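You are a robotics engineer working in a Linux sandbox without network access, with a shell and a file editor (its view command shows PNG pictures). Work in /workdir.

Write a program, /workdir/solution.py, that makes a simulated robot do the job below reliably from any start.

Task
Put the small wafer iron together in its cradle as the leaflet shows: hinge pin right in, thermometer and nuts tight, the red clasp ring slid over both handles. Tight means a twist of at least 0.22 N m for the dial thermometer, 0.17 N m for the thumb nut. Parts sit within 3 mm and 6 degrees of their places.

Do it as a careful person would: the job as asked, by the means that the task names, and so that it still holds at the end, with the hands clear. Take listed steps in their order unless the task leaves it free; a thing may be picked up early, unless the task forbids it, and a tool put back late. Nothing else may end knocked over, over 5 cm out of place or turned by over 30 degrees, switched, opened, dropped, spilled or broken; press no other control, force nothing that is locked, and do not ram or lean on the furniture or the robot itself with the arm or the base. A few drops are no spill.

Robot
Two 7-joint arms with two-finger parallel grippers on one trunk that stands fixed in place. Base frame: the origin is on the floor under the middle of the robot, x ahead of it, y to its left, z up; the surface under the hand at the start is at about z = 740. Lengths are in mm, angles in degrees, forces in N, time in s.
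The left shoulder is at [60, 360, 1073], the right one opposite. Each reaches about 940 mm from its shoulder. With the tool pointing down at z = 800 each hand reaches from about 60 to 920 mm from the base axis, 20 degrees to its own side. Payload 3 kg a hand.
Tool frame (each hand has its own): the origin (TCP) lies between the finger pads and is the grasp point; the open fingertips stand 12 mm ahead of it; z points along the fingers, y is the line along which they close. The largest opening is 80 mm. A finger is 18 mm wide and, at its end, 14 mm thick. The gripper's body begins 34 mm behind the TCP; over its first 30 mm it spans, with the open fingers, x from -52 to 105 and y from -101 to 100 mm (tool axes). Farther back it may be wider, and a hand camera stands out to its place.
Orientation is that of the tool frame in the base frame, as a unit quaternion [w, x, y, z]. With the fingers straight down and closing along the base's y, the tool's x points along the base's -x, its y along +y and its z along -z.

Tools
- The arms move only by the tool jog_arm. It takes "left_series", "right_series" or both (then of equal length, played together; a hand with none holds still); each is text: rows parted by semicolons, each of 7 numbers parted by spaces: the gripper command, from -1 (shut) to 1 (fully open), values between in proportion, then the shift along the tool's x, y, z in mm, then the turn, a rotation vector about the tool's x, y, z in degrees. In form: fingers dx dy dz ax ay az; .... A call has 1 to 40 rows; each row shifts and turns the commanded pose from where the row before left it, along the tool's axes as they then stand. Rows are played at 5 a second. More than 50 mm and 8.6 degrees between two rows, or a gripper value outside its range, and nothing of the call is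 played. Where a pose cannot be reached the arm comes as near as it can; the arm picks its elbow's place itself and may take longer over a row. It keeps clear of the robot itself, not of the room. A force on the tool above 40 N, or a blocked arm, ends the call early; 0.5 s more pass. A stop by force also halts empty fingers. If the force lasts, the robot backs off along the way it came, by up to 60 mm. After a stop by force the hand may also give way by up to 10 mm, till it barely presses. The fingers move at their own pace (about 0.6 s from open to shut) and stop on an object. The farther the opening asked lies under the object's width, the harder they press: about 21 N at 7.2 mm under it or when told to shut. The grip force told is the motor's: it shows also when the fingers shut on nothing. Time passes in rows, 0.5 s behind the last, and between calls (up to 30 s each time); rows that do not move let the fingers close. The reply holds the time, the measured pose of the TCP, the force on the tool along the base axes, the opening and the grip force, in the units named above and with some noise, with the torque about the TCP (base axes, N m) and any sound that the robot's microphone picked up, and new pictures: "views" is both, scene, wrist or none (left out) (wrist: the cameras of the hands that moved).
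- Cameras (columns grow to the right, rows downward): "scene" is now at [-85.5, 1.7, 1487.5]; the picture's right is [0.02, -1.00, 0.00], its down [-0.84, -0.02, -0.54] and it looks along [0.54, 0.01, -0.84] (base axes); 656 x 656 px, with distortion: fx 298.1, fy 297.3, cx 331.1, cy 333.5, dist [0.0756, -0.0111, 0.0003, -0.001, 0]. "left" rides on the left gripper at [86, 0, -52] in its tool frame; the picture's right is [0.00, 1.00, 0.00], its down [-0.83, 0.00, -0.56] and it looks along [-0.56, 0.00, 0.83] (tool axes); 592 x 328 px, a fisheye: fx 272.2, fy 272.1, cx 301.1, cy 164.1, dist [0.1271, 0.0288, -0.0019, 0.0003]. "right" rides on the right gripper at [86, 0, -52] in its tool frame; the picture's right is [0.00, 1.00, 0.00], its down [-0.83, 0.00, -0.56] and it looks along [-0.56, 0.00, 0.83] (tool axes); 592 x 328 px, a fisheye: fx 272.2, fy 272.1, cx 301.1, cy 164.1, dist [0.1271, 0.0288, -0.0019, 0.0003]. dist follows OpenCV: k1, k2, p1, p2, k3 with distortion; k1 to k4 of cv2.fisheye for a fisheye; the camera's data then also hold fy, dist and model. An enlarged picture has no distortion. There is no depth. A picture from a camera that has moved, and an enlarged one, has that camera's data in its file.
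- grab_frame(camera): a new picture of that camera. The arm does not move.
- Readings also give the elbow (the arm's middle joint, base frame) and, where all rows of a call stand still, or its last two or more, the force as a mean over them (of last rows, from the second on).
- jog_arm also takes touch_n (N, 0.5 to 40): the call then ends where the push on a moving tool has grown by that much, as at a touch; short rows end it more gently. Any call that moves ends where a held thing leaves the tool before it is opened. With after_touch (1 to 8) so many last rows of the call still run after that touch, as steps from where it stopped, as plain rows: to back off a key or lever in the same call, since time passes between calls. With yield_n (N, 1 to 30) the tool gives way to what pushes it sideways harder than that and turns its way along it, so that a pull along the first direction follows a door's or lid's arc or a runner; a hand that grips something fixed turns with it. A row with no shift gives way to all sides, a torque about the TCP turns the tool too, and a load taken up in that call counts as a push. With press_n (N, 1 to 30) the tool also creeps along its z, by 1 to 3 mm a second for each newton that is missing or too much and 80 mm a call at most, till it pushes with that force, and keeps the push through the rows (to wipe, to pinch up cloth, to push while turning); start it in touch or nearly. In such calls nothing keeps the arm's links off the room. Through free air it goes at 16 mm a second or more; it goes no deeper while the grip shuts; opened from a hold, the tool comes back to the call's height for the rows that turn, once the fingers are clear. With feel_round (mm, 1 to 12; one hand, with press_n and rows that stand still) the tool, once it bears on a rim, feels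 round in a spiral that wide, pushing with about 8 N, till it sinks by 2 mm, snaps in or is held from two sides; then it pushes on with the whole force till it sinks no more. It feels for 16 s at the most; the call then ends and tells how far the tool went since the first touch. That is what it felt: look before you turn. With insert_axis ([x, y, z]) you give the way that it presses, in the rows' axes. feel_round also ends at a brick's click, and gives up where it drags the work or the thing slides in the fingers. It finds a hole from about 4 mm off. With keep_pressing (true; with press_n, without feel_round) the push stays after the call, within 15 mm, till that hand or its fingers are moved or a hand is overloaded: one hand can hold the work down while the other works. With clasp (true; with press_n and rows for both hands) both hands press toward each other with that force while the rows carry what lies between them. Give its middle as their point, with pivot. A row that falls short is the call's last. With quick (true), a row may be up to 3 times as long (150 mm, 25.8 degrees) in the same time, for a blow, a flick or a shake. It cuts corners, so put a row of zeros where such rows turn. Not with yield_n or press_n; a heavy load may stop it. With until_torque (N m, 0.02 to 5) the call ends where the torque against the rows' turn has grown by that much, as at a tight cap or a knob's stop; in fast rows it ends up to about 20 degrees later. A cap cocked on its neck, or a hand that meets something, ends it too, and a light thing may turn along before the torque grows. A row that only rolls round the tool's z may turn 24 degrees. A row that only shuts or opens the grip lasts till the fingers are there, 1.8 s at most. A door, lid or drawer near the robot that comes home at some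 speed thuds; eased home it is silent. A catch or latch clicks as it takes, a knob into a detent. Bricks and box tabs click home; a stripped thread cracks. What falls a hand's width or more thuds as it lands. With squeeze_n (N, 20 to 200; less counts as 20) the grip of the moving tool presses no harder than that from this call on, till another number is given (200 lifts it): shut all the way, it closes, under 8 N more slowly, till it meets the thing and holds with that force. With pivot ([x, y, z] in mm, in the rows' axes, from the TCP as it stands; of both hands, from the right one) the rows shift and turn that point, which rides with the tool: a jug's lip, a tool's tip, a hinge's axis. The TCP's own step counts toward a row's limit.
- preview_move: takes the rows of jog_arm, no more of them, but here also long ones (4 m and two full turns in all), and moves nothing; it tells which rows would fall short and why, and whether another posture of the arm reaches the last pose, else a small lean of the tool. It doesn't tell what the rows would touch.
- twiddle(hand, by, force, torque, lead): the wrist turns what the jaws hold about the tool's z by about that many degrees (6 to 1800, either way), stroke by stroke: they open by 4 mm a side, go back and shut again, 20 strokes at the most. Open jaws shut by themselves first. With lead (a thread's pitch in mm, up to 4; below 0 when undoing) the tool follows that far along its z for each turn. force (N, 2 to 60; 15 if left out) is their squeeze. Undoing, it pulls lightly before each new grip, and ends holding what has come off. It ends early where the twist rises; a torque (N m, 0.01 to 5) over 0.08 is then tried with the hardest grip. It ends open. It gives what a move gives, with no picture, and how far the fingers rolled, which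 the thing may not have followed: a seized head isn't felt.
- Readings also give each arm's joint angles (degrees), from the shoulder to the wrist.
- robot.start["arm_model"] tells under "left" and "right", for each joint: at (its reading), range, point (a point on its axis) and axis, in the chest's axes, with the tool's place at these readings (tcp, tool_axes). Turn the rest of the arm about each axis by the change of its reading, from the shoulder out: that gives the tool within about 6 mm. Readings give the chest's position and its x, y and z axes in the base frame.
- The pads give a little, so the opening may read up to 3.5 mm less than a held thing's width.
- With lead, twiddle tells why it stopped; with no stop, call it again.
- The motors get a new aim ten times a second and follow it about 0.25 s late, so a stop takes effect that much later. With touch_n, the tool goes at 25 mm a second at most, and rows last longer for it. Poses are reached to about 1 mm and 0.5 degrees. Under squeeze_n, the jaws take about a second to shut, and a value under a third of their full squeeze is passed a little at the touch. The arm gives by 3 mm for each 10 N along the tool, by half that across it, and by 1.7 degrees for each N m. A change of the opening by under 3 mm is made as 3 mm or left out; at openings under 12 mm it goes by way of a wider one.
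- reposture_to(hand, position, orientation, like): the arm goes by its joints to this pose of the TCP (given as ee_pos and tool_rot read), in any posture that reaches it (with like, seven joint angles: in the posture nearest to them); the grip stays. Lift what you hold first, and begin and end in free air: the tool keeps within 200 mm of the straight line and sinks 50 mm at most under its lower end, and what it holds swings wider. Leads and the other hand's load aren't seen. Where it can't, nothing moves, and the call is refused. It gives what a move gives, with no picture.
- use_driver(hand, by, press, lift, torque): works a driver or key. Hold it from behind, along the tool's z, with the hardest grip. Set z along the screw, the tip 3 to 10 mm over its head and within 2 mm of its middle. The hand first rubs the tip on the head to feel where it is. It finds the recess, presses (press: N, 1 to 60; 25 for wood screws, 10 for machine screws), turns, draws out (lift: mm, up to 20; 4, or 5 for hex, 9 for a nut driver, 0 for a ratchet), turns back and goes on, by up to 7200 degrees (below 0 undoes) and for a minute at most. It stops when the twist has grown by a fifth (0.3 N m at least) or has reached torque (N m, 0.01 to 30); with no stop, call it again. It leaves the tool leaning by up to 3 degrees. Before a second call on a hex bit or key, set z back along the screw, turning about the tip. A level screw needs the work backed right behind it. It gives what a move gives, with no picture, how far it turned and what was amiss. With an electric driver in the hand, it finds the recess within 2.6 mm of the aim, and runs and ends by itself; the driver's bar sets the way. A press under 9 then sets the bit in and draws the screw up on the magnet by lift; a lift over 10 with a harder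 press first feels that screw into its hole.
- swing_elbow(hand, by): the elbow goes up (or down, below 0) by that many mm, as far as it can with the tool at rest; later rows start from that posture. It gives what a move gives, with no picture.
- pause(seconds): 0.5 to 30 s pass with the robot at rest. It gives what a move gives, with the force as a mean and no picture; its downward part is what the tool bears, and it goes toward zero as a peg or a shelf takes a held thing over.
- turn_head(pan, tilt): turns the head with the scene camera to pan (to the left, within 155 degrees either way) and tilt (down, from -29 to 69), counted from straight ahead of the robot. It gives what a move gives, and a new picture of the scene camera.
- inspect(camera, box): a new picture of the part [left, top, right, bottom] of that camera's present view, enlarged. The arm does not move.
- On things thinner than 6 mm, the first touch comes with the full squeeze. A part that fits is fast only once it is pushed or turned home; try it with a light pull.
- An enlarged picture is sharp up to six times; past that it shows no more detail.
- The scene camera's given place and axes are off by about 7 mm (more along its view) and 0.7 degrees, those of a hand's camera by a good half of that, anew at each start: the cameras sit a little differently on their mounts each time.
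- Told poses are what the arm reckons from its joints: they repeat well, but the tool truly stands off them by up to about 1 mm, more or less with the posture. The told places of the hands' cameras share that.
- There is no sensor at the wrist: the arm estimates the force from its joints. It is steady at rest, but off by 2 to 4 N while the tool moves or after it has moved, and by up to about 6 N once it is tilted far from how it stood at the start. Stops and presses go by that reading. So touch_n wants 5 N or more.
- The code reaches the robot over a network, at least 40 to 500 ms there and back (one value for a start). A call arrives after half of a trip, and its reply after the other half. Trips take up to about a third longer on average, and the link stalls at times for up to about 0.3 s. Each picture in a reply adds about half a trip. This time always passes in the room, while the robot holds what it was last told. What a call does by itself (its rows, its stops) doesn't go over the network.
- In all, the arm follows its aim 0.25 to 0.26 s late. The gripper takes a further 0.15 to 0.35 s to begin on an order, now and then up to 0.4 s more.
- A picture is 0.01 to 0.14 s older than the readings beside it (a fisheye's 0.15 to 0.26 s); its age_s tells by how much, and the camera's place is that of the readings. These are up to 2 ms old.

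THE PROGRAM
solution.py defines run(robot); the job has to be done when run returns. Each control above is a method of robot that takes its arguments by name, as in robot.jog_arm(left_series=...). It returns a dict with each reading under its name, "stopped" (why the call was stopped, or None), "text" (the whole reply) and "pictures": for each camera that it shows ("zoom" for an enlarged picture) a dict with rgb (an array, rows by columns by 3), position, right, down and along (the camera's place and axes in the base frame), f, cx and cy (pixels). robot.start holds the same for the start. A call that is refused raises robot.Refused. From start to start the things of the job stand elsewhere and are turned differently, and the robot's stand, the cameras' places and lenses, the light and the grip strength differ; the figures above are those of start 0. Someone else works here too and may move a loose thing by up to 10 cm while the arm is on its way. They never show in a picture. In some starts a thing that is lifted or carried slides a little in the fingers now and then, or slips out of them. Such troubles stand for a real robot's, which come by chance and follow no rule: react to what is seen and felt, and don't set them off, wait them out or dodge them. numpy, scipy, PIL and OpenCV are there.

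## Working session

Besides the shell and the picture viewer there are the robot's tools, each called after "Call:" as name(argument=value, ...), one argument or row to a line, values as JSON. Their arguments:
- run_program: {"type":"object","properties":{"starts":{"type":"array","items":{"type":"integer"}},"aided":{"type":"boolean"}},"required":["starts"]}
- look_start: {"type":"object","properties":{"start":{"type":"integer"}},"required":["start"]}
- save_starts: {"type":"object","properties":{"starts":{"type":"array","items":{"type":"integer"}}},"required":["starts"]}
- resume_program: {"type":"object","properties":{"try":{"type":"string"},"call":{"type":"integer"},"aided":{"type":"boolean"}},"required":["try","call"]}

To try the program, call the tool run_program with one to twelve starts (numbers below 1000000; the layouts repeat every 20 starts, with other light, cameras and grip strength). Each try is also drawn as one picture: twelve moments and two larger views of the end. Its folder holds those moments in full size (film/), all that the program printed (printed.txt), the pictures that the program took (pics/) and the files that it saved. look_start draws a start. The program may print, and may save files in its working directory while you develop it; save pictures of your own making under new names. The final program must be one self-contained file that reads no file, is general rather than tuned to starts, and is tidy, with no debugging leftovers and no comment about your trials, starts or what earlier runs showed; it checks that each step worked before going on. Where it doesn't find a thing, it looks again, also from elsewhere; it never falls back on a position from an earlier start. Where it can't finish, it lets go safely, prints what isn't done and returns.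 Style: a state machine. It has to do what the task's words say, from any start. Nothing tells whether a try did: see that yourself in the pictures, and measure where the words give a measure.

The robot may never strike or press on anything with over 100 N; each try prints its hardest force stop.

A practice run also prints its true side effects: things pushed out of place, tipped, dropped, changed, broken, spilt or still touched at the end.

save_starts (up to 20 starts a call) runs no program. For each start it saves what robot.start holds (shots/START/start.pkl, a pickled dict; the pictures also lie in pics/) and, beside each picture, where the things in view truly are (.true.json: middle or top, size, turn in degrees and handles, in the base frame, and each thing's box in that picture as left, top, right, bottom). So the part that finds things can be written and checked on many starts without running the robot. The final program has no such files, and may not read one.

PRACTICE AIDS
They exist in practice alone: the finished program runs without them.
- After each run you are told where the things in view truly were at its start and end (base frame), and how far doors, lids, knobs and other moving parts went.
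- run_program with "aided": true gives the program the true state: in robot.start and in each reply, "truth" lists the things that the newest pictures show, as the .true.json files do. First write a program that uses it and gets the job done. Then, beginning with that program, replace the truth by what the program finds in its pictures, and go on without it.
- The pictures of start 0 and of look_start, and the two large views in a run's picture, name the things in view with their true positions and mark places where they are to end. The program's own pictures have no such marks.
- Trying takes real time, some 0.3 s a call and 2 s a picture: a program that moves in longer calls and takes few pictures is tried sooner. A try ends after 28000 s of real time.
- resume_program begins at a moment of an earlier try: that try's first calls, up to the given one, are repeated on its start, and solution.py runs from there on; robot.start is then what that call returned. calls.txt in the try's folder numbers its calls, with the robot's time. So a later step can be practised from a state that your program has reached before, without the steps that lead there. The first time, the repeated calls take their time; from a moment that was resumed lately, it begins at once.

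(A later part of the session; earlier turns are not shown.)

```bash
cd /workdir; cat src/40_views.py src/50_arm.py
```

```text
# ---------------------------------------------------------------- pictures

def log_tones(rgb, floor):
    """Lightness, warmth and redness of a picture."""
    red, green, blue = cv2.split(np.log(cv2.GaussianBlur(rgb.astype(np.float32), (0, 0), 0.8) + floor))
    return cv2.merge([(red + green + blue) / 3, red - blue, red - green])


def wood_tone(rgb):
    """The tone of the table top, which fills much of the picture."""
    tones = log_tones(rgb, 8)[::4, ::4].reshape(-1, 3)
    tones = tones[tones[:, 1] > 0.75 * np.percentile(tones[:, 1], 90)]
    return np.median(tones[tones[:, 0] > np.percentile(tones[:, 0], 30)], 0)


def disc(radius):
    return cv2.getStructuringElement(cv2.MORPH_ELLIPSE, (2 * round(radius) + 1,) * 2)


class View:
    """An enlarged picture and the pose of the camera that took it."""

    def __init__(self, picture, camera, wood, tool=None, focus=1.0):
        self.rgb = picture['rgb']
        self.f = picture['f'] * focus
        self.centre = np.array([picture['cx'], picture['cy']])
        self.camera, self.tool = camera, tool
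        self.eye = camera[:3, 3]
        self.tones = log_tones(self.rgb, 30) * np.float32([1, 1.5, 1.5])
        light, warmth, redness = cv2.split(log_tones(self.rgb, 8) - wood)
        red = (redness > 0.45) & (redness > 0.7 * warmth)
        self.masks = dict(black=(light < -0.75) & (warmth < -0.17), pale=(light >= -0.75) & (warmth < -0.27),
                          brass=(warmth > 0.38) & ~red, red=red,
                          brown=(light < -0.42) & (abs(warmth) < 0.2) & (redness > 0.03 + 0.3 * warmth))

    def mask(self, colours):
        return np.any([self.masks[colour] for colour in colours.split()], 0)

    def pixels(self, points, to_camera):
        q = apply(to_camera, points)
        return q[..., :2] / np.maximum(q[..., 2:], 1.0) * self.f + self.centre

    def project(self, points):
        return self.pixels(points, inv(self.camera))

    def inside(self, pixels, margin=4):
        return ((pixels > margin) & (pixels < len(self.rgb) - 1 - margin)).all(-1)

    def shows(self, part, T, blocked=None):
        """The share of the part that lies within the picture and not where it is blocked."""
        pixels = self.project(apply(T, part.cloud))
        columns, rows = np.int32(pixels[self.inside(pixels)]).T
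        return (len(rows) - (0 if blocked is None else blocked[rows, columns].sum())) / len(pixels)

    def on_level(self, pixel, z):
        ray = self.camera[:3, :3] @ np.r_[(pixel - self.centre) / self.f, 1]
        return self.eye + ray * (z - self.eye[2]) / ray[2]

    def scale_at(self, point):
        return self.f / max(apply(inv(self.camera), point)[2], 1.0)

    def covered(self, clouds, margin):
        """Where the hulls of the point clouds show, widened by margin pixels."""
        mask = np.zeros(self.rgb.shape[:2], np.uint8)
        for cloud in clouds:
            cloud = cloud[apply(inv(self.camera), cloud)[:, 2] > 20]
            if len(cloud):
                cv2.fillConvexPoly(mask, cv2.convexHull(np.int32(self.project(cloud))), 1)
        return cv2.dilate(mask, disc(margin)) > 0

    def outline(self, shape, to_camera, creases=True):
        """The shape's visible edge points: indices, pixels, outward normals and pixels per mm."""
        index = shape.visible(inv(to_camera)[:3, 3], creases)
        index = index[self.inside(self.pixels(shape.points[index], to_camera))]
        points = shape.points[index]
        pixels = self.pixels(points, to_camera)
        normals = unit(self.pixels(points + 0.1 * shape.tangents[index], to_camera) - pixels)[:, ::-1] * [1, -1]
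        outward = self.pixels(points + 0.1 * shape.faces[index].sum(1), to_camera) - pixels
        normals[(normals * outward).sum(1) < 0] *= -1
        return index, pixels, normals, self.f / apply(to_camera, points)[:, 2]

    @staticmethod
    def profiles(image, pixels, normals, steps):
        """The image along each normal, smoothed across it."""
        total = 0
        for aside in (-2, 0, 2):
            xy = (pixels + aside * normals[:, ::-1] * [1, -1])[:, None] + normals[:, None] * steps[:, None]
            total = total + cv2.remap(image, xy.astype(np.float32), None, cv2.INTER_LINEAR,
                                      borderMode=cv2.BORDER_REPLICATE)
        return total / 3

    def edges_near(self, pixels, normals, reach, colours=None):
        """Offset to the likeliest edge along each normal within reach pixels, and its clarity.
        With colours, an edge is where these colours end."""
        steps = np.arange(-int(reach) - 2, int(reach) + 2.1, 0.5)
        if colours:
            mask = cv2.GaussianBlur(self.mask(colours).astype(np.float32), (0, 0), 1.2)
            profile = self.profiles(mask, pixels, normals, steps)
            slope = np.maximum(profile[:, :-4] - profile[:, 4:], 0) / 4
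        else:
            profile = self.profiles(self.tones, pixels, normals, steps)
            slope = norm(profile[:, 4:] - profile[:, :-4], axis=2)
        before, here, after = slope[:, :-2], slope[:, 1:-1], slope[:, 2:]
        steps = steps[3:-3]
        merit = (here >= before) * (here > after) * np.sqrt(here) * np.exp(-1.4 * (steps / reach) ** 2)
        best = np.arange(len(pixels)), merit.argmax(1)
        a, b, c = before[best], here[best], after[best]
        offset = steps[best[1]] + 0.25 * np.clip((a - c) / np.minimum(a - 2 * b + c, -1e-9), -2, 2)
        return offset, np.clip((b - 0.025) / 0.08, 0, 1) * (merit[best] > 0)


def adjust(part, views, to_camera, spread, reach, screens=0):
    """Finds the parameters, each expected within its spread of zero, with which
    to_camera(parameters, view) lays the part on the views: first on the borders of its colours,
    from reach mm away, then on all edges. screens are shapes in the part's frame that hide some of it.
    Gives the parameters with the share of the outline that fits."""
    spread = np.maximum(spread, 1e-4)
    x = np.zeros(len(spread))
    while reach > 0.45:
        shape = screens + (part.painted if reach >= 2 else part.edges)
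        gaps, weights, slopes, blur = [], [], [], []
        for view in views:
            index, pixels, normals, scale = view.outline(shape, to_camera(x, view), creases=reach < 2)
            if len(index) == 0:
                continue
            offset, clarity = view.edges_near(pixels, normals, max(3, reach * np.median(scale)),
                                              part.colours if reach >= 2 else None)
            moved = [view.pixels(shape.points[index], to_camera(x + step, view)) - pixels
                     for step in 0.01 * np.eye(len(x))]
            slopes.append(np.einsum('knj,nj->nk', moved, normals) * 100 / scale[:, None])
            gaps.append(offset / scale)
            weights.append(clarity)
            blur.append(np.maximum(0.3, 1 / scale))
        if not gaps:
            return x, 0.0
        gaps, weights, slopes, blur = map(np.concatenate, (gaps, weights, slopes, blur))
        step = np.zeros(len(x))
        for _ in range(6):
            miss = gaps - slopes @ step
            trust = weights / (1 + (miss / np.maximum(0.3 * reach, 0.5 * blur)) ** 2) / (2 * blur) ** 2
            step = np.linalg.solve(slopes.T @ (slopes * trust[:, None]) + np.diag(spread ** -2),
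                                   slopes.T @ (trust * gaps) - x / spread ** 2)
        x += step
        reach *= 0.75
    return x, float(np.mean(weights / (1 + ((gaps - slopes @ step) / blur) ** 4)))


def refine(part, views, guess, spread, reach=5.0, screens=None):
    """The pose near guess that fits the views, and how well it does. screens are in the base frame."""
    twist, match = adjust(part, views, lambda x, view: inv(view.camera) @ nudged(guess, x), spread, reach,
                          screens.unseen().at(inv(guess)) if screens else 0)
    return nudged(guess, twist), match


def fit_camera(views, iron):
    """The hand camera's mount and focal scale, and the iron's pose, from views of the lower half."""
    def to_camera(x, view):
        slack = x[13:].reshape(-1, 3)[views.index(view)]
        camera = shifted(view.tool, slack) @ MOUNT @ pose(x[6:9], x[9:12])
        return np.diag([1 + x[12] / 100] * 2 + [1, 1]) @ inv(camera) @ nudged(iron, x[:6])

    spread = [20, 20, 0.7, 0.1, 0.1, 4] + [4, 4, 7] + [0.4] * 3 + [0.7] + [0.3] * 3 * len(views)
    x, match = adjust(LOWER, views, to_camera, spread, 25)
    return MOUNT @ pose(x[6:9], x[9:12]), 1 + x[12] / 100, nudged(iron, x[:6]), match


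def likeness(part, view, unknown, poses):
    """Shifts each pose over its level till the part's colours overlap the view's best; pixels that are
    unknown do not count. Gives the best overlap and its pose."""
    middle = part.middle(poses[0])
    half = 24 if part.radius < 100 else 56
    zoom = half / (1.2 * part.radius * view.scale_at(middle))
    warp = np.column_stack([zoom * np.eye(2), 1.7 * half - zoom * view.project(middle)])

    def patch(mask):
        return cv2.warpAffine(np.float32(mask), warp, (int(3.4 * half),) * 2)

    def overlap(image, stencil):
        return cv2.matchTemplate(image, np.float32(stencil), cv2.TM_CCORR)

    colours = part.colours.split()
    known, seen = patch(~unknown), [patch(view.masks[colour] & ~unknown) for colour in colours]
    clutter = patch(view.mask('black pale ' + part.colours) & ~unknown)
    best = 0.0, poses[0]
    for T in poses:
        paint = np.zeros((2 * half, 2 * half), np.uint8)
        for shape, colour in part.pieces:
            corners = (view.project(apply(T, shape.points)) - view.project(part.middle(T))) * zoom + half
            cv2.fillConvexPoly(paint, cv2.convexHull(np.int32(corners * 8)), 1 + colours.index(colour), shift=3)
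        around = (cv2.dilate(paint, disc(4)) > 0) & (cv2.dilate(paint, disc(1)) == 0)
        hits = sum(overlap(image, paint == k + 1) for k, image in enumerate(seen))
        filled = hits / np.maximum(overlap(known, paint > 0), 0.5 * np.count_nonzero(paint))
        spilt = overlap(clutter, around) / np.maximum(overlap(known, around), 1)
        _, score, _, corner = cv2.minMaxLoc(filled * (1 - spilt))
        if score > best[0]:
            pixel = (np.add(corner, half) - warp[:, 2]) / zoom
            best = score, shifted(T, view.on_level(pixel, part.middle(T)[2]) - part.middle(T))
    return best


def ways_to_lie(part):
    """Orientations that cover how the part may lie on a level top."""
    step = 15 if part.radius < 70 else 4
    span = 360 if len(part.twins) in (1, 24) else 180
    return [pose(turn=(0, 0, yaw)) @ rest for rest in part.rests
            for yaw in range(0, 1 if part.round and rest[2, 2] > 0.99 else span, step)]


def spot(part, view, unknown, level_at):
    """The places in the view where the part seems to lie, best first, each with its likeness."""
    scale = view.scale_at(view.on_level(view.centre, TABLE))
    shape, colour = max(part.pieces, key=lambda piece: np.prod(np.ptp(piece[0].points, axis=0) + 2))
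    sides = np.sort(np.ptp(shape.points, axis=0))
    mask = np.uint8(view.masks[colour] & ~unknown)
    if part.radius < 40:
        mask = cv2.morphologyEx(mask, cv2.MORPH_TOPHAT, np.ones((round(2.6 * part.radius * scale) | 1,) * 2))
    mask = cv2.morphologyEx(mask, cv2.MORPH_OPEN, disc(max(1, 0.8 * scale)))
    _, _, stats, centroids = cv2.connectedComponentsWithStats(mask)
    found = []
    for area, centroid in zip(stats[1:, 4], centroids[1:]):
        point = view.on_level(centroid, TABLE + 10)
        if 0.15 < area / view.scale_at(point) ** 2 / (sides[1] * sides[2]) < 3 and 150 < point[0] < 1100:
            level = level_at(point)
            seed = (shape.points.min(0) + shape.points.max(0)) / 2
            poses = [part.lying(T, np.r_[0, 0, level]) for T in ways_to_lie(part)]
            poses = [shifted(T, view.on_level(centroid, apply(T, seed)[2]) - apply(T, seed)) for T in poses]
            found.append(likeness(part, view, unknown, poses))
    return sorted(found, key=lambda entry: -entry[0])


def track(part, view, guess, screens):
    """Like refine, for a half of the iron, which is mostly hidden and has slid and swung within its play."""
    shape = screens.unseen() + part.edges.at(guess)
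    index, _, normals, scale = view.outline(shape, inv(view.camera))
    if len(index) < 20:
        return guess, 0.0
    points, across = apply(inv(guess), shape.points[index]), np.array([-0.6, 0.6]) * np.median(scale)

    def contrast(shift):
        x, y, swing = shift
        T = guess @ pose(HINGE + (x, y, 0), (0, 0, np.degrees(swing / 300))) @ pose(-HINGE)
        sides = view.profiles(view.tones, view.project(apply(T, points)), normals, across)
        return np.minimum(norm(sides[:, 0] - sides[:, 1], axis=1), 0.25).mean() * (1 - norm(shift) / 150), T

    shifts = itertools.product(range(-3, 4), range(-3, 4), range(-10, 11))
    best = max(map(contrast, shifts), key=lambda entry: entry[0])[1]
    return refine(part, [view], best, [1, 1, 0.3, 0.1, 0.1, 0.3], 1.5, screens)


# ---------------------------------------------------------------- arms and cameras

class Trouble(Exception):
    """The step in hand did not work out; the state machine decides what follows."""


MOUNT = frame((86.4, 0, -52.1), (0, 1, 0), (-0.5622, 0, 0.827))


def camera_pose(picture):
    return frame(picture['position'], picture['right'], picture['along'])


def enlarge(robot, name, lens, camera, point, span):
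    """An enlarged picture about span mm wide around point."""
    x, y, depth = apply(inv(camera), point)
    ends = np.array([[x - span / 2, y], [x + span / 2, y]]) / max(depth, 20)
    radius = norm(ends, axis=1, keepdims=True) + 1e-9
    bent = np.arctan(radius) if lens.get('model') == 'fisheye' else radius
    k1, k2 = lens.get('dist', (0, 0))[:2]
    ends *= bent * (1 + k1 * bent ** 2 + k2 * bent ** 4) / radius
    (left, v0), (right, v1) = ends * lens['f'] + [lens['cx'], lens['cy']]
    rows, columns = lens['rgb'].shape[:2]
    left = int(np.clip(left, 0, columns - 40))
    right = int(np.clip(right, left + 40, columns))
    middle = int(np.clip((v0 + v1) / 2, 8, rows - 8))
    return robot.inspect(camera=name, box=[left, middle - 8, right, middle + 8])['pictures']['zoom']


class Head:
    """The scene camera, turned to the table."""

    def __init__(self, robot):
        self.robot = robot
        self.lens = robot.turn_head(pan=0, tilt=48)['pictures']['scene']
        self.correction, self.wood = np.eye(4), None

    def look(self, point, span):
        picture = enlarge(self.robot, 'scene', self.lens, camera_pose(self.lens), point, span)
        if self.wood is None:
            self.wood = wood_tone(picture['rgb'])
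        return View(picture, self.correction @ camera_pose(picture), self.wood)

    def align(self, seen, iron):
        """Learns how the camera sits from the lower half, which seemed to be at seen and is at iron."""
        self.wood = None
        view = self.look(apply(seen, (80, 0, 0)), 560)
        guess = shifted(view.camera, (iron - seen)[:3, 3])
        twist, _ = adjust(LOWER, [view], lambda x, _: inv(nudged(guess, x)) @ iron, [9, 9, 9, 0.7, 0.7, 0.7], 14)
        self.correction = nudged(guess, twist) @ inv(view.camera)


class Arm:
    """One arm with its gripper and camera. It keeps track of the commanded pose, from which rows count."""

    def __init__(self, robot, side):
        self.robot, self.side = robot, side
        self.sign = 1 if side == 'left' else -1
        self.shoulder = np.array([60.0, 360.0 * self.sign, 1073.0])
        self.lens = robot.start['pictures'][side]
        self.mount, self.focus, self.wood = MOUNT, 1.0, None
        self.home = hand_pose((380, 560 * self.sign, 1050))
        self.read(robot.start)
        self.aim, self.opening = self.tcp, self.width

    def read(self, reply):
        w, x, y, z = reply[self.side + '_tool_rot']
        self.tcp = pose(reply[self.side + '_ee_pos'], Rotation.from_quat([x, y, z, w]).as_rotvec(degrees=True))
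        self.force = np.array(reply[self.side + '_wrist_force'])
        self.torque = np.array(reply[self.side + '_wrist_torque'])
        self.width = reply[self.side + '_width']
        return reply

    def twist_at(self, T):
        """The yaw of T counted from the middle of the wrist's range, and that middle."""
        middle = bearing(T[:3, 3] - self.shoulder) - 45 * self.sign
        return wrap(yaw_and_swing(T)[0] - middle), middle

    def stretch(self, T):
        """How far the wrist has to be from the shoulder for the tool to stand at T."""
        flange = apply(T, (0, 0, -207)) - self.shoulder
        along = flange @ T[:3, 2]
        return np.hypot(norm(flange - along * T[:3, 2]) - 88, along)

    def reaches(self, T):
        return 195 < self.stretch(T) < 700 and abs(self.twist_at(T)[0]) < 148

    def way(self, start, goal, step, turn):
        """Poses from start to goal that keep the wrist within its range."""
        yaws = [sum(self.twist_at(T)) for T in (start, goal)]
        swings = [yaw_and_swing(T)[1] for T in (start, goal)]
        shift = goal[:3, 3] - start[:3, 3]
        degrees = np.hypot(yaws[1] - yaws[0], norm(swings[1] - swings[0])) * 1.1
        count = int(np.ceil(max(norm(shift) / step, degrees / turn, 1)))
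        return [hand_pose(start[:3, 3] + s * shift, yaws[0] + s * (yaws[1] - yaws[0]))
                @ pose(turn=swings[0] + s * (swings[1] - swings[0]))
                for s in np.arange(1, count + 1) / count]

    def play(self, poses, **options):
        """Runs through the poses. Gives why that was stopped, or None."""
        for first in range(0, len(poses), 40):
            part = poses[first:first + 40]
            steps = [inv(a) @ b for a, b in zip([self.aim] + part, part)]
            rows = '; '.join(' '.join(f'{v:.4f}' for v in (self.opening / 40 - 1, *S[:3, 3], *rotation_of(S)))
                             for S in steps)
            reply = self.read(self.robot.jog_arm(**{self.side + '_series': rows}, **options))
            self.aim = self.tcp if reply['stopped'] or 'press_n' in options else part[-1]
            if reply['stopped']:
                return reply['stopped']
        return None

    def move(self, *goals, step=40.0, turn=8.0):
        """Moves through free air by way of the goals and settles at the last."""
        poses = []
        for start, goal in zip((self.aim,) + goals, goals):
            poses += self.way(start, goal, step, turn)
        stopped = self.play(poses + poses[-1:])
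        self.aim = placed(self.aim, self.tcp[:3, 3])
        if stopped or norm(self.tcp[:3, 3] - goals[-1][:3, 3]) > 7:
            raise Trouble(f'the {self.side} arm did not get through: {stopped or "out of reach"}')

    def feel(self, goal, force, step=1.5):
        """Creeps toward goal until a touch. Gives how many mm were left to go."""
        along = unit(goal[:3, 3] - self.aim[:3, 3])
        stopped = self.play(self.way(self.aim, goal, step, 2.0), touch_n=force)
        left = (goal[:3, 3] - self.tcp[:3, 3]) @ along
        if stopped and 'line' in stopped:
            self.aim = shifted(goal, -left * along)
        elif not stopped and left > 1.2:
            self.play([shifted(goal, -left * along)])
        return left

    def settle(self, goal, along):
        """Works off what friction leaves of the way to goal, across a direction."""
        for _ in range(5):
            miss = self.tcp[:3, 3] - goal[:3, 3]
            if norm(np.cross(miss, along)) < 0.35:
                break
            self.aim = shifted(goal, 0.7 * (miss - (miss @ along) * along))
            self.play([shifted(goal, -2 * along), goal, goal])
        self.aim = goal

    def rest(self):
        """Waits a moment and goes on from where the tool then is."""
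        self.read(self.robot.pause(seconds=0.5))
        self.aim = self.tcp

    def set_opening(self, width):
        self.opening = float(np.clip(width, 0, 80))
        self.play([self.aim])

    def screw(self, turns, torque):
        """Screws down what is between the fingers. Gives the turns rolled and why that ended early, or None."""
        reply = self.read(self.robot.twiddle(hand=self.side, by=min(round(360 * turns), 1800), lead=1.0, torque=torque))
        self.aim, self.opening = self.tcp, self.width
        return abs(reply['fingers rolled']) / 360, reply['stopped']

    def look(self, point, span):
        picture = enlarge(self.robot, self.side, self.lens, self.tcp @ self.mount, point, span)
        tool = placed(camera_pose(picture) @ inv(MOUNT), self.tcp[:3, 3])
        if self.wood is None:
            self.wood = wood_tone(picture['rgb'])
        return View(picture, tool @ self.mount, self.wood, tool, self.focus)


def viewpoint(point, distance, yaw=0.0, slant=30.0, lean=0.0):
    """The tool pose from which the hand camera sees point at a distance, slant degrees off the tool's axis."""
    sight = MOUNT[:3, 3] + distance * np.array([-np.sin(np.radians(slant)), 0, np.cos(np.radians(slant))])
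    return hand_pose(point, yaw, lean) @ pose(-sight)
```

```bash
cd /workdir; cat src/60_plans.py src/70_bench.py; cat dev/log.py dev/ofl.py dev/lg.sh dev/around.sh dev/resume.sh
```

```text
# ---------------------------------------------------------------- holds, steps and room for the hand

FINGERTIP = 12.6
APPROACH = pose((0, 0, -45))
Hold = collections.namedtuple('Hold', 'price width tool')
Plan = collections.namedtuple('Plan', 'price arm hold take opening put')


def hand_boxes(width, opening):
    """Boxes (lowest and highest corner) that the gripper fills while it closes from opening to width."""
    half = [((-9.5, width / 2, -8), (9.5, opening / 2 + 14.5, FINGERTIP - 1)),
            ((-11, width / 2, -40), (11, opening / 2 + 24, -8))]
    mirrored = [((x0, -y1, z0), (x1, -y0, z1)) for (x0, y0, z0), (x1, y1, z1) in half]
    return np.array(half + mirrored + [((-35, -104, -110), (35, 104, -32)), ((-55, -60, -110), (108, 60, -42)),
                                       ((-65, -65, -300), (65, 65, -100))], float)


def near(cloud, point, distance):
    return cloud[norm(cloud - point, axis=1) < distance]


def clearance(tool, boxes, cloud):
    """How far the boxes, riding on the tool, are from the table top and the points of the cloud."""
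    gap = tool[2, 3] + (boxes * tool[2, :3]).min(1).sum(1).min() - TABLE
    points = apply(inv(tool), cloud)
    for low, high in boxes:
        close = points[((points > low - gap) & (points < high + gap)).all(1)]
        gap = min(gap, norm(close - np.clip(close, low, high), axis=1).min(initial=np.inf))
    return gap


def holds(width, pad, depths, leans=(0, -15, 15, -30, 30, 45), turns=((0, 180, 0),), shifts=((0, 0, 0),)):
    """The ways to take a part by two sides that lie width apart, with the tool's pose in the part's frame.
    The pads meet the part at pad, and the fingertips go on past it by a depth."""
    return [Hold(abs(lean) / 15 + (depths[0] - depth) / 1.5 + norm(shift) / 10, width,
                 pose(np.add(pad, shift), turn) @ pose(turn=(0, lean, 0)) @ pose((0, 0, depth - FINGERTIP)))
            for depth, lean, turn, shift in itertools.product(depths, leans, turns, shifts)]


SLANT = 180 / np.sqrt(2)
WIDE_LEANS = (0, -15, 15, -30, 30, -45, 45, 60)
HOLDS = {
    LOWER: holds(16, (252, 0, 7), [3], (-15, -30), [(180, 0, 0)]),
    PLATE: holds(22, (0, 0, 23), [9], [0], [(SLANT, SLANT, 0), (-SLANT, SLANT, 0)]),
    PIN: holds(15.5, (0, 0, 5.5), [5.5, 3.5, 1.5], turns=[(SLANT, 0, -SLANT)]),
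    COVER: holds(32, (0, 0, 15.5), [5.5, 3]),
    DIAL: holds(43, (0, 0, 18), [7, 4]),
    SPACER: holds(16.8, (0, 0, 5), [3.3, 1.5, 0, -1.5, -3], WIDE_LEANS),
    GRIP: holds(30, (0, 0, 7), [5, 3, 1], shifts=[(x, 0, 0) for x in (0, -18, 18, -36, 36)]),
    NUT: holds(22.5, (0, 0, 6), [3.5, 1.5, 0, -1.5], WIDE_LEANS),
    RING: holds(23.6, (0, 0, 0), [5, 2.5, 0.5], WIDE_LEANS, [(0, -90, 0)],
                [(x, 0, z) for x in (0, 4) for z in (0, -4, 4)])
    + holds(26.6, (0, 0, 0), [2.5], (-45, 45), [(SLANT, SLANT, 0)]),
}


class Step:
    """One step of the leaflet. The part comes along entry, from run_up mm away, to its seat, which is given in
    the frame of its base. With a torque it is screwed on over the last mm, the thread, of 1 mm pitch."""

    def __init__(self, part, base, seat, run_up, entry=(0, 0, -1), push=7.0, thread=0.0, torque=None):
        self.part, self.base, self.seat = part, base, seat
        self.run_up, self.entry, self.push = run_up, np.array(entry, float), push
        self.thread, self.torque = thread, torque
        self.slides = entry[2] == 0     # nothing but friction keeps it in its seat
        self.tight = not torque
        self.done = False
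        self.shaken = False             # it is done, but may have slid since


def leaflet_steps():
    return [Step(PLATE, LOWER, pose((0, 0, 10.7)), 28, push=10),
            Step(PIN, LOWER, frame(HINGE - (0, 41, 0), UP, (0, 1, 0)), 60, entry=(0, 1, 0), push=14),
            Step(COVER, PLATE, pose((0, 0, 12.5)), 42),
            Step(DIAL, PLATE, pose((0, 0, 34.9)), 20, thread=4.0, torque=0.22),
            *[Step(SPACER, PLATE, pose((x, 0, 12.3)), 47) for x in STUDS],
            Step(GRIP, PLATE, pose((np.mean(STUDS), 0, 22.3)), 37),
            *[Step(NUT, PLATE, pose((x, 0, 36.3)), 23, thread=6.6, torque=0.17) for x in STUDS],
            Step(RING, PLATE, frame((241.4, 0, 2.2), UP, (1, 0, 0)), 40, entry=(-1, 0, 0), push=15)]


def stance(arm, part, T, hold, opening, cloud, come_from=(0, 0, 0)):
    """The price and tool pose of the best way to have that hold on the part at T, or None. The hand comes and
    goes along its own axis, and with the part also from the shift come_from."""
    boxes = hand_boxes(hold.width, opening)
    tools = [T @ twin @ hold.tool for twin in part.twins]
    options = [(abs(arm.twist_at(tool)[0]) / 100 + max(0, arm.stretch(tool) - 660) / 20, tool) for tool in tools
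               if tool[2, 2] < -0.45 and arm.reaches(tool) and arm.reaches(raised(tool, 50))]
    best = None
    for price, tool in sorted(options, key=lambda option: option[0]):
        if best and best[0] <= price:
            break
        gap = clearance(tool, boxes, cloud)
        if gap > 1.8:
            price += max(0, 2.8 - gap) * 2 + max(0, 8 - clearance(raised(tool, 5), boxes, cloud)) / 2
            ways = [tool @ APPROACH, tool @ pose(APPROACH[:3, 3] / 2), shifted(tool, come_from)]
            if (best is None or price < best[0]) and all(clearance(way, boxes, cloud) > 1.8 for way in ways):
                best = price, tool
    return best


def plan_move(arm, part, start, goal, cloud, come_from=(0, 0, 0)):
    """The best plan to take the part at start and let go of it at goal; None if there is none."""
    best = None
    here, there = (near(cloud, part.middle(T), 260) for T in (start, goal))
    for hold in sorted(HOLDS[part], key=lambda hold: hold.price):
        if best and best.price <= hold.price:
            break
        put = stance(arm, part, goal, hold, hold.width + 6, there, come_from)
        for opening, extra in ((hold.width + 14, 0), (hold.width + 7, 1.5)) if put else ():
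            take = stance(arm, part, start, hold, opening, here)
            if take and (best is None or hold.price + extra + take[0] + put[0] < best.price):
                best = Plan(hold.price + extra + take[0] + put[0], arm, hold, take[1], opening, put[1])
    return best


def can_take(arms, part, T, cloud):
    cloud = near(cloud, part.middle(T), 260)
    return any(stance(arm, part, T, hold, hold.width + 7, cloud) for hold in HOLDS[part] for arm in arms)


def way_out(load, cloud):
    """The level shift that brings the points of a load out from under whatever overhangs them."""
    tree = KDTree(cloud[cloud[:, 2] > load[:, 2].min() + 2])

    def gap(start, end):
        return min(tree.query(load + shift, distance_upper_bound=9)[0].min() for shift in np.linspace(start, end, 25))

    least = min(5, gap(0 * UP, 0 * UP) - 0.7)
    shifts = [distance * heading(a) for distance in (10, 20, 35, 50, 75) for a in range(0, 360, 30)]
    return next((shift for shift in [0 * UP] + shifts
                 if gap(shift, shift + 75 * UP) > least and gap(0 * UP, shift) > least), 0 * UP)


def find_route(arm, goal, boxes, cloud):
    """Corners of a way to goal: up, across with room to spare, and down."""
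    levels = (0, 785, 800, 830, 860, 890, 930, 1000, 1060)
    for pull, level, turn_early in itertools.product((0, 70, 140), levels, (False, True)):
        first, last = (raised(T, max(0, level - T[2, 3])) for T in (arm.aim, goal))
        corners = [first]
        if pull:
            corners.append(shifted(first, (-pull, 0, 0)))
        if turn_early:
            corners.append(placed(last, corners[-1][:3, 3]))
        if pull:
            corners.append(shifted(last, (-pull, 0, 0)))
        corners.append(last)
        poses = [T for a, b in zip(corners, corners[1:]) for T in arm.way(a, b, 20, 5)]
        if all(arm.stretch(T) < 705 and clearance(T, boxes, cloud) > 12 for T in [first] + poses):
            return corners + [goal]
    raise Trouble(f'the {arm.side} arm has no free way')


# ---------------------------------------------------------------- what is known of the table

Thing = collections.namedtuple('Thing', 'part pose trust')
FLAT = [6, 6, 0, 0, 0, 10]
COLUMNS = np.concatenate([circle(105, z, 40) + (60, y, 0) for y in (-360, 360) for z in range(740, 1100, 15)])


class Bench:
    """Where the iron, the leaflet and the loose things are, and which steps are done."""

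    def __init__(self, iron, leaflet):
        self.steps = leaflet_steps()
        self.bases = {LOWER: iron, PLATE: iron @ self.steps[0].seat}
        self.leaflet = leaflet
        self.things = []
        self.square = False     # the handles have been lined up, and not been shaken since

    def seat(self, step):
        return self.bases[step.base] @ step.seat

    def entry(self, step):
        return self.bases[step.base][:3, :3] @ step.entry

    def next_step(self):
        return next((step for step in self.steps if step.shaken or not step.done), None)

    def assembled(self, before=None):
        """The parts of the iron with their poses: as it stands, or as it will before a step."""
        steps = self.steps[:self.steps.index(before)] if before else [step for step in self.steps if step.done]
        return [(LOWER, self.bases[LOWER])] + [(step.part, self.bases.get(step.part, self.seat(step)))
                                               for step in steps]

    def group(self, base):
        """The edges of a half of the iron and of what is fixed on it, in that half's frame."""
        return base.edges + sum((step.part.edges.at(step.seat) for step in self.steps
                                 if step.done and step.base is base is PLATE), base.solid)

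    def solids(self, but=None):
        return sum(part.solid.at(T) for part, T in self.assembled() + [(LEAFLET, self.leaflet)] if part is not but)

    def wanted(self, part):
        return 1 if part is BOARD else sum(step.part is part and not step.done for step in self.steps)

    def loose(self, part):
        return [thing for thing in self.things if thing.part is part]

    def missing(self):
        return [step.part for step in self.steps if len(self.loose(step.part)) < self.wanted(step.part)]

    def forget(self, thing):
        self.things = [other for other in self.things if other is not thing]

    def cloud(self, without=None, before=None):
        """Points on all that a hand has to keep clear of: now, or before a step."""
        gone = {step.part for step in self.steps[:self.steps.index(before)]} - {before.part} if before else ()
        others = [thing[:2] for thing in self.things if thing is not without and thing.part not in gone]
        return np.concatenate([COLUMNS] + [apply(T, part.cloud) for part, T in
                                           self.assembled(before) + [(LEAFLET, self.leaflet)] + others])

    def hemmed_in(self, arms):
        """The later steps, each with its part, that the next step would put out of reach."""
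        later = self.steps[self.steps.index(self.next_step()) + 1:]
        grown = [apply(shifted(T, (margin, 0, 0)), part.cloud) for step in later[:1] for margin in (-6, 6)
                 for part, T in self.assembled(step) + [(LEAFLET, self.leaflet)]]
        return ((step, thing) for step in later for thing in self.loose(step.part)
                if not can_take(arms, *thing[:2], np.concatenate(grown))
                and can_take(arms, *thing[:2], self.cloud(thing)))

    def level_at(self, point):
        on_board = any((abs(apply(inv(board.pose), point)[:2]) < BOARD.high[:2]).all() for board in self.loose(BOARD))
        return TABLE + BOARD_HEIGHT * on_board

    def free_spots(self, thing):
        """Places on the table in front of the iron with room for the thing, the nearest to it first."""
        tree = KDTree(self.cloud(without=thing)[:, :2])
        spots = [np.r_[self.bases[LOWER][:2, 3] + shift, TABLE]
                 for shift in itertools.product((-120, -160, -200), range(-500, 340, 30))]
        return sorted((spot for spot in spots if tree.query(spot[:2])[0] > thing.part.radius + 32),
                      key=lambda spot: abs(spot[1]) + norm(spot - thing.pose[:3, 3]) / 2)

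    def take_stock(self, view, hand=()):
        """Notes the loose things that the view shows, large ones first. hand are hulls that block it."""
        margin = 2.5 * view.scale_at(view.on_level(view.centre, TABLE)) + 1
        standing = [hull for part, T in self.assembled() + [(LEAFLET, self.leaflet)] for hull in part.hulls(T)]
        unknown = view.covered(standing + list(hand), margin)
        if hand:
            self.things = [thing._replace(trust=max(0.21, thing.trust * (1 - 0.7 * view.shows(*thing[:2], unknown))))
                           for thing in self.things]
        for part in (BOARD, PLATE, COVER, GRIP, PIN, DIAL, RING, NUT, SPACER):
            level_at = self.level_at if part is not BOARD else lambda _: TABLE
            for score, T in spot(part, view, unknown, level_at) if self.wanted(part) else ():
                if score > 0.4 and -720 < (T - self.bases[LOWER])[1, 3] < 480:
                    T, match = refine(part, [view], T, FLAT, 3 + part.radius / 15)
                    self.note(Thing(part, T, score * match * view.shows(part, T)))
            if part is not BOARD:
                unknown |= view.covered([hull for thing in self.loose(part) if thing.trust > 0.25
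                                         for hull in part.hulls(thing.pose)], margin)

    def note(self, thing):
        """Keeps the most trusted sightings, as many of a kind as are still wanted."""
        part, kept = thing.part, []
        for other in sorted(self.loose(part) + [thing], key=lambda other: -other.trust):
            if other.trust > 0.2 and all(norm(part.middle(other.pose) - part.middle(better.pose)) > 1.5 * part.radius
                                         for better in kept):
                kept.append(other)
        self.things = [other for other in self.things if other.part is not part] + kept[:self.wanted(part)]
import pickle, time, traceback, os
np.set_printoptions(precision=2,suppress=True,linewidth=200)
LOGF=open('log.txt','a'); NV=[0]; JOB=[None]; KEEP={}
def log(*a):
    print(*a,file=LOGF); LOGF.flush()
def pp(T): return f'{T[:3,3].round(1)} r{rotation_of(T).round(1)}'
_View=View.__init__
def _vi(self,picture,camera,wood,tool=None,focus=1.0):
    _View(self,picture,camera,wood,tool,focus); NV[0]+=1; self.n=NV[0]
    with open('views.pkl','ab') as f: pickle.dump(dict(n=self.n,png=cv2.imencode('.jpg',self.rgb[...,::-1],[1,97,cv2.IMWRITE_JPEG_SAMPLING_FACTOR,cv2.IMWRITE_JPEG_SAMPLING_FACTOR_444])[1],f=picture['f'],cx=picture['cx'],cy=picture['cy'],camera=camera,wood=wood,tool=tool,focus=focus),f)
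View.__init__=_vi
_adjust=adjust; QUIET=[0]
def adjust(part,views,to_camera,spread,reach,screens=0):
    x,m=_adjust(part,views,to_camera,spread,reach,screens)
    if not QUIET[0]:
        log('    fit',part.name,[v.n for v in views],np.round(x[:13],2),round(m,2))
        with open('fits.pkl','ab') as f:
            for v in views: pickle.dump((v.n,part.name,m,v.outline(screens+part.edges,to_camera(x,v))[1].astype(np.float32),v.camera@to_camera(x,v)),f)
    return x,m
_tr=track
def track(part,view,guess,screens,*a):
    QUIET[0]=1; t=time.process_time(); T,m=_tr(part,view,guess,screens,*a); QUIET[0]=0; views=[view]
    log('    track',part.name,[v.n for v in views],(T-guess)[:3,3],rotation_of(T@inv(guess)),round(m,2),f'{time.process_time()-t:.1f}s')
    with open('fits.pkl','ab') as f:
        for v in views: pickle.dump((v.n,'T'+part.name,m,v.outline(screens.unseen()+part.edges.at(T),inv(v.camera))[1].astype(np.float32),T),f)
    return T,m
_ts=Bench.take_stock
def _take(self,view,hand=()):
    QUIET[0]=1; t=time.process_time(); _ts(self,view,hand); QUIET[0]=0
    log('    stock',view.n,f'{time.process_time()-t:.1f}s',' '.join(f'{t.part.name}({t.part.middle(t.pose)[0]:.0f},{t.part.middle(t.pose)[1]:.0f} {t.trust:.2f})' for t in self.things))
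Bench.take_stock=_take
_pm=Job.best_plan
def _bp(self,*a,**k):
    t=time.process_time(); p=_pm(self,*a,**k)
    f=lambda T:f'{T[:3,3].round(0)} yaw {yaw_and_swing(T)[0]:.0f} sw {yaw_and_swing(T)[1][:2].round(0)}'
    log('    plan',self.step.part.name,f'{time.process_time()-t:.1f}s',p and f'{p.arm.side} {p.price:.1f} open {p.opening} take {f(p.take)} put {f(p.put)}')
    return p
Job.best_plan=_bp
_rf=refine; BATCH=[None]
def refine(part,views,guess,spread,reach=5.0,screens=None):
    if BATCH[0] is None or QUIET[0]: return _rf(part,views,guess,spread,reach,screens)
    if part not in PARTS.values(): return _rf(part,views,guess,spread,reach,screens)
    QUIET[0]=1; T,m=_rf(part,views,guess,spread,reach,screens); QUIET[0]=0
    BATCH[0].append((m,T,part,views,screens)); return T,m
def batched(f):
    def g(self,*a):
        BATCH[0]=[]
        try: return f(self,*a)
        finally:
            B,BATCH[0]=BATCH[0],None
            if B:
                m,T,part,views,screens=max(B,key=lambda b:b[0])
                extra=np.round(self.way_to_go(T),1) if f.__name__=='locate' else ''
                log('    best',part.name,[v.n for v in views],part.middle(T).round(1),'z',T[:3,2].round(2),round(m,2),'of',np.round(sorted(b[0] for b in B)[::-1][1:4],2),extra)
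                with open('fits.pkl','ab') as o:
                    for v in views: pickle.dump((v.n,part.name,m,v.outline(screens.unseen()+part.edges.at(T),inv(v.camera))[1].astype(np.float32),T),o)
    g.__name__=f.__name__; return g
Job.measure=batched(Job.measure); Job.locate=batched(Job.locate)
class Spy:
    def __init__(s,r): s.r=r; s.start=r.start; s.Refused=r.Refused; s.n=0
    def __getattr__(s,name):
        def call(**k):
            s.n+=1; r=getattr(s.r,name)(**k)
            s.last=r
            if name in('twiddle','reposture_to'):
                log(f'  #{s.n} t={r["clock"]:.0f}',name,k,'|',extra(r))
            return r
        return call
VERBOSE=True
def extra(r): return ' | '.join(l for l in r['text'].split('\n') if not l.startswith(('clock','left_','right_','chest','head','left joints','right joints')))[:600]
_play=Arm.play
def _pl(self,poses,**o):
    st=_play(self,poses,**o); r=self.robot.last; g=poses[-1]
    if o or st or VERBOSE:
        log(f'  #{self.robot.n} t={r["clock"]:.0f} {self.side[0]} n{len(poses)}',*([o] if o else []),self.tcp[:3,3],'err',self.tcp[:3,3]-g[:3,3],rotation_of(self.tcp@inv(g)).round(1),'F',self.force,'T',self.torque,'w',self.width,r[self.side+'_finger_force'],extra(r))
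    return st
Arm.play=_pl
MAXTROUBLE=5
def drive(job,state,until=None):
    while state:
        log(f'== {state.__name__} {job.step.part.name if job.step else ""} (call {job.robot.n})')
        if until and until(job,state): return state
        t=time.process_time()
        try: state=state()
        except (Trouble,job.robot.Refused) as e:
            log('!! trouble',e); print(f'[{job.robot.n}]',end=' '); state=job.after(state,e)
        snap(job,state)
        if max(job.setbacks.values(),default=0)>MAXTROUBLE: print('dev stop',job.robot.n); return None
PARTS={p.name:p for p in (LOWER,PLATE,PIN,COVER,DIAL,SPACER,GRIP,NUT,RING,BOARD,LEAFLET)}
import io, base64, zlib
def snap(job,state):
    os.makedirs('snap',exist_ok=True)
    if state is None: return
    class P(pickle.Pickler):
        def persistent_id(s,o):
            if isinstance(o,Part): return ('part',o.name)
            if isinstance(o,Spy): return ('robot',)
            if getattr(o,'__self__',None) is job: return ('state',o.__name__)
            if isinstance(o,np.ndarray) and o.dtype==np.uint8 and o.ndim==3: return ('img',o.shape)
            if isinstance(o,type) and o.__name__ in globals() and globals()[o.__name__] is o: return ('cls',o.__name__)
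        def reducer_override(s,o):
            if isinstance(o,tuple) and hasattr(o,'_fields'): return (type(o),tuple(o))
            return NotImplemented
    b=io.BytesIO()
    try: P(b).dump((job.__dict__,state.__name__,NV[0],job.robot.n))
    except Exception as e: log('snap failed',repr(e)); return
    os.path.exists(f'snap/{job.robot.n}.pkl') or open(f'snap/{job.robot.n}.pkl','wb').write(b.getvalue())
def unsnap(text,robot):
    class U(pickle.Unpickler):
        def persistent_load(s,k):
            return PARTS[k[1]] if k[0]=='part' else getattr(job,k[1]) if k[0]=='state' else robot if k[0]=='robot' else np.zeros(k[1],np.uint8) if k[0]=='img' else globals()[k[1]]
    job=Job.__new__(Job)
    d,name,NV[0],robot.n=U(io.BytesIO(zlib.decompress(base64.b64decode(text)))).load()
    job.__dict__.update(d)
    return job,getattr(job,name)
RESUME=None; HOOK=None
def run(robot):
    if RESUME: job,state=unsnap(RESUME,Spy(robot))
    else: job=Job(Spy(robot)); state=job.find_iron
    try:
        if HOOK: state=HOOK(job,state)
        drive(job,state)
    except Exception: log(traceback.format_exc()); print(traceback.format_exc()[-600:])
# offline helpers on logged runs
import sys,pickle,cv2,numpy as np,time
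sys.path.insert(0,'/workdir/dev')
from sol import *
import vw
np.set_printoptions(precision=2,suppress=True,linewidth=200)
PARTS={p.name:p for p in (LOWER,PLATE,PIN,COVER,DIAL,SPACER,GRIP,NUT,RING,BOARD,LEAFLET)}
def pp(T): return f'{T[:3,3].round(1)} r{rotation_of(T).round(1)}'
_c={}
def view(t,n):
    if t not in _c: _c[t]=vw.load(t)
    v=_c[t][0][n]
    w=View(dict(rgb=cv2.imdecode(v['png'],1)[...,::-1].copy(),f=v['f'],cx=v['cx'],cy=v['cy']),v['camera'],v['wood'],v['tool'],v['focus']); w.n=n; w.raw=v
    return w
def fitpose(t,n,name):
    view(t,n); return [f[4] for f in _c[t][1] if f[0]==n and f[1]==name][-1]
class Dummy: n=0
def job_at(t,call):
    import sol
    class U(pickle.Unpickler):
        def persistent_load(s,k):
            return PARTS[k[1]] if k[0]=='part' else k[1] if k[0]=='state' else Dummy() if k[0]=='robot' else np.zeros(k[1],np.uint8) if k[0]=='img' else getattr(sol,k[1])
    d,name,_,_=U(open(f'/workdir/runs/{t}/snap/{call}.pkl','rb')).load()
    job=Job.__new__(Job); job.__dict__.update(d); return job
def show(v,items,size=520,crop=1.0,raw=False):
    fits=[(v.n,f'{part.name}{i}',m,v.outline((scr.unseen() if scr else 0)+part.edges.at(T),inv(v.camera))[1],None) for i,(part,T,m,scr) in enumerate(items)]
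    return vw.tile(v.raw,fits,size,raw,crop)
#!/bin/bash
# compact log
grep -v -E "^  #[0-9]+ t=[0-9]+ [lr] n[0-9]+ \[.*[0-9] $" /workdir/runs/$1/log.txt | sed -E 's/ +/ /g; s/\[ /[/g; s/ \]/]/g; s/ \((left|right) hand\)//; s/the force on the tool changed by as much as was asked.*/TOUCH/; s/; the commanded pose is now the measured one//; s/ T \[[^]]*\]//' | cut -c1-${2:-230}
#!/bin/bash
# around.sh TRY fromcall tocall [width]
/workdir/dev/lg.sh $1 ${4:-170} | awk -v a=$2 -v b=$3 '/^== /{match($0,/call [0-9]+/); c=substr($0,RSTART+5,RLENGTH-5)+0} c>=a && c<=b' | grep -v -E "^ (stock|fit (lower|upper))" | sed -E 's/\{.touch_n.: ([0-9.]+)\}/T\1/; s/ \(call ([0-9]+)\)/ @\1/; s/stopped in row [0-9]+: //'
#!/bin/bash
# usage: resume.sh TRY CALL [extra dev files]
cd /workdir; t=$1; c=$2; shift; shift
python3 -c "
import zlib,base64
open('dev/_resume.py','w').write('RESUME=%r\n'%base64.b64encode(zlib.compress(open('runs/$t/snap/$c.pkl','rb').read())).decode())"
dev/build.sh log.py _resume.py "$@"
```

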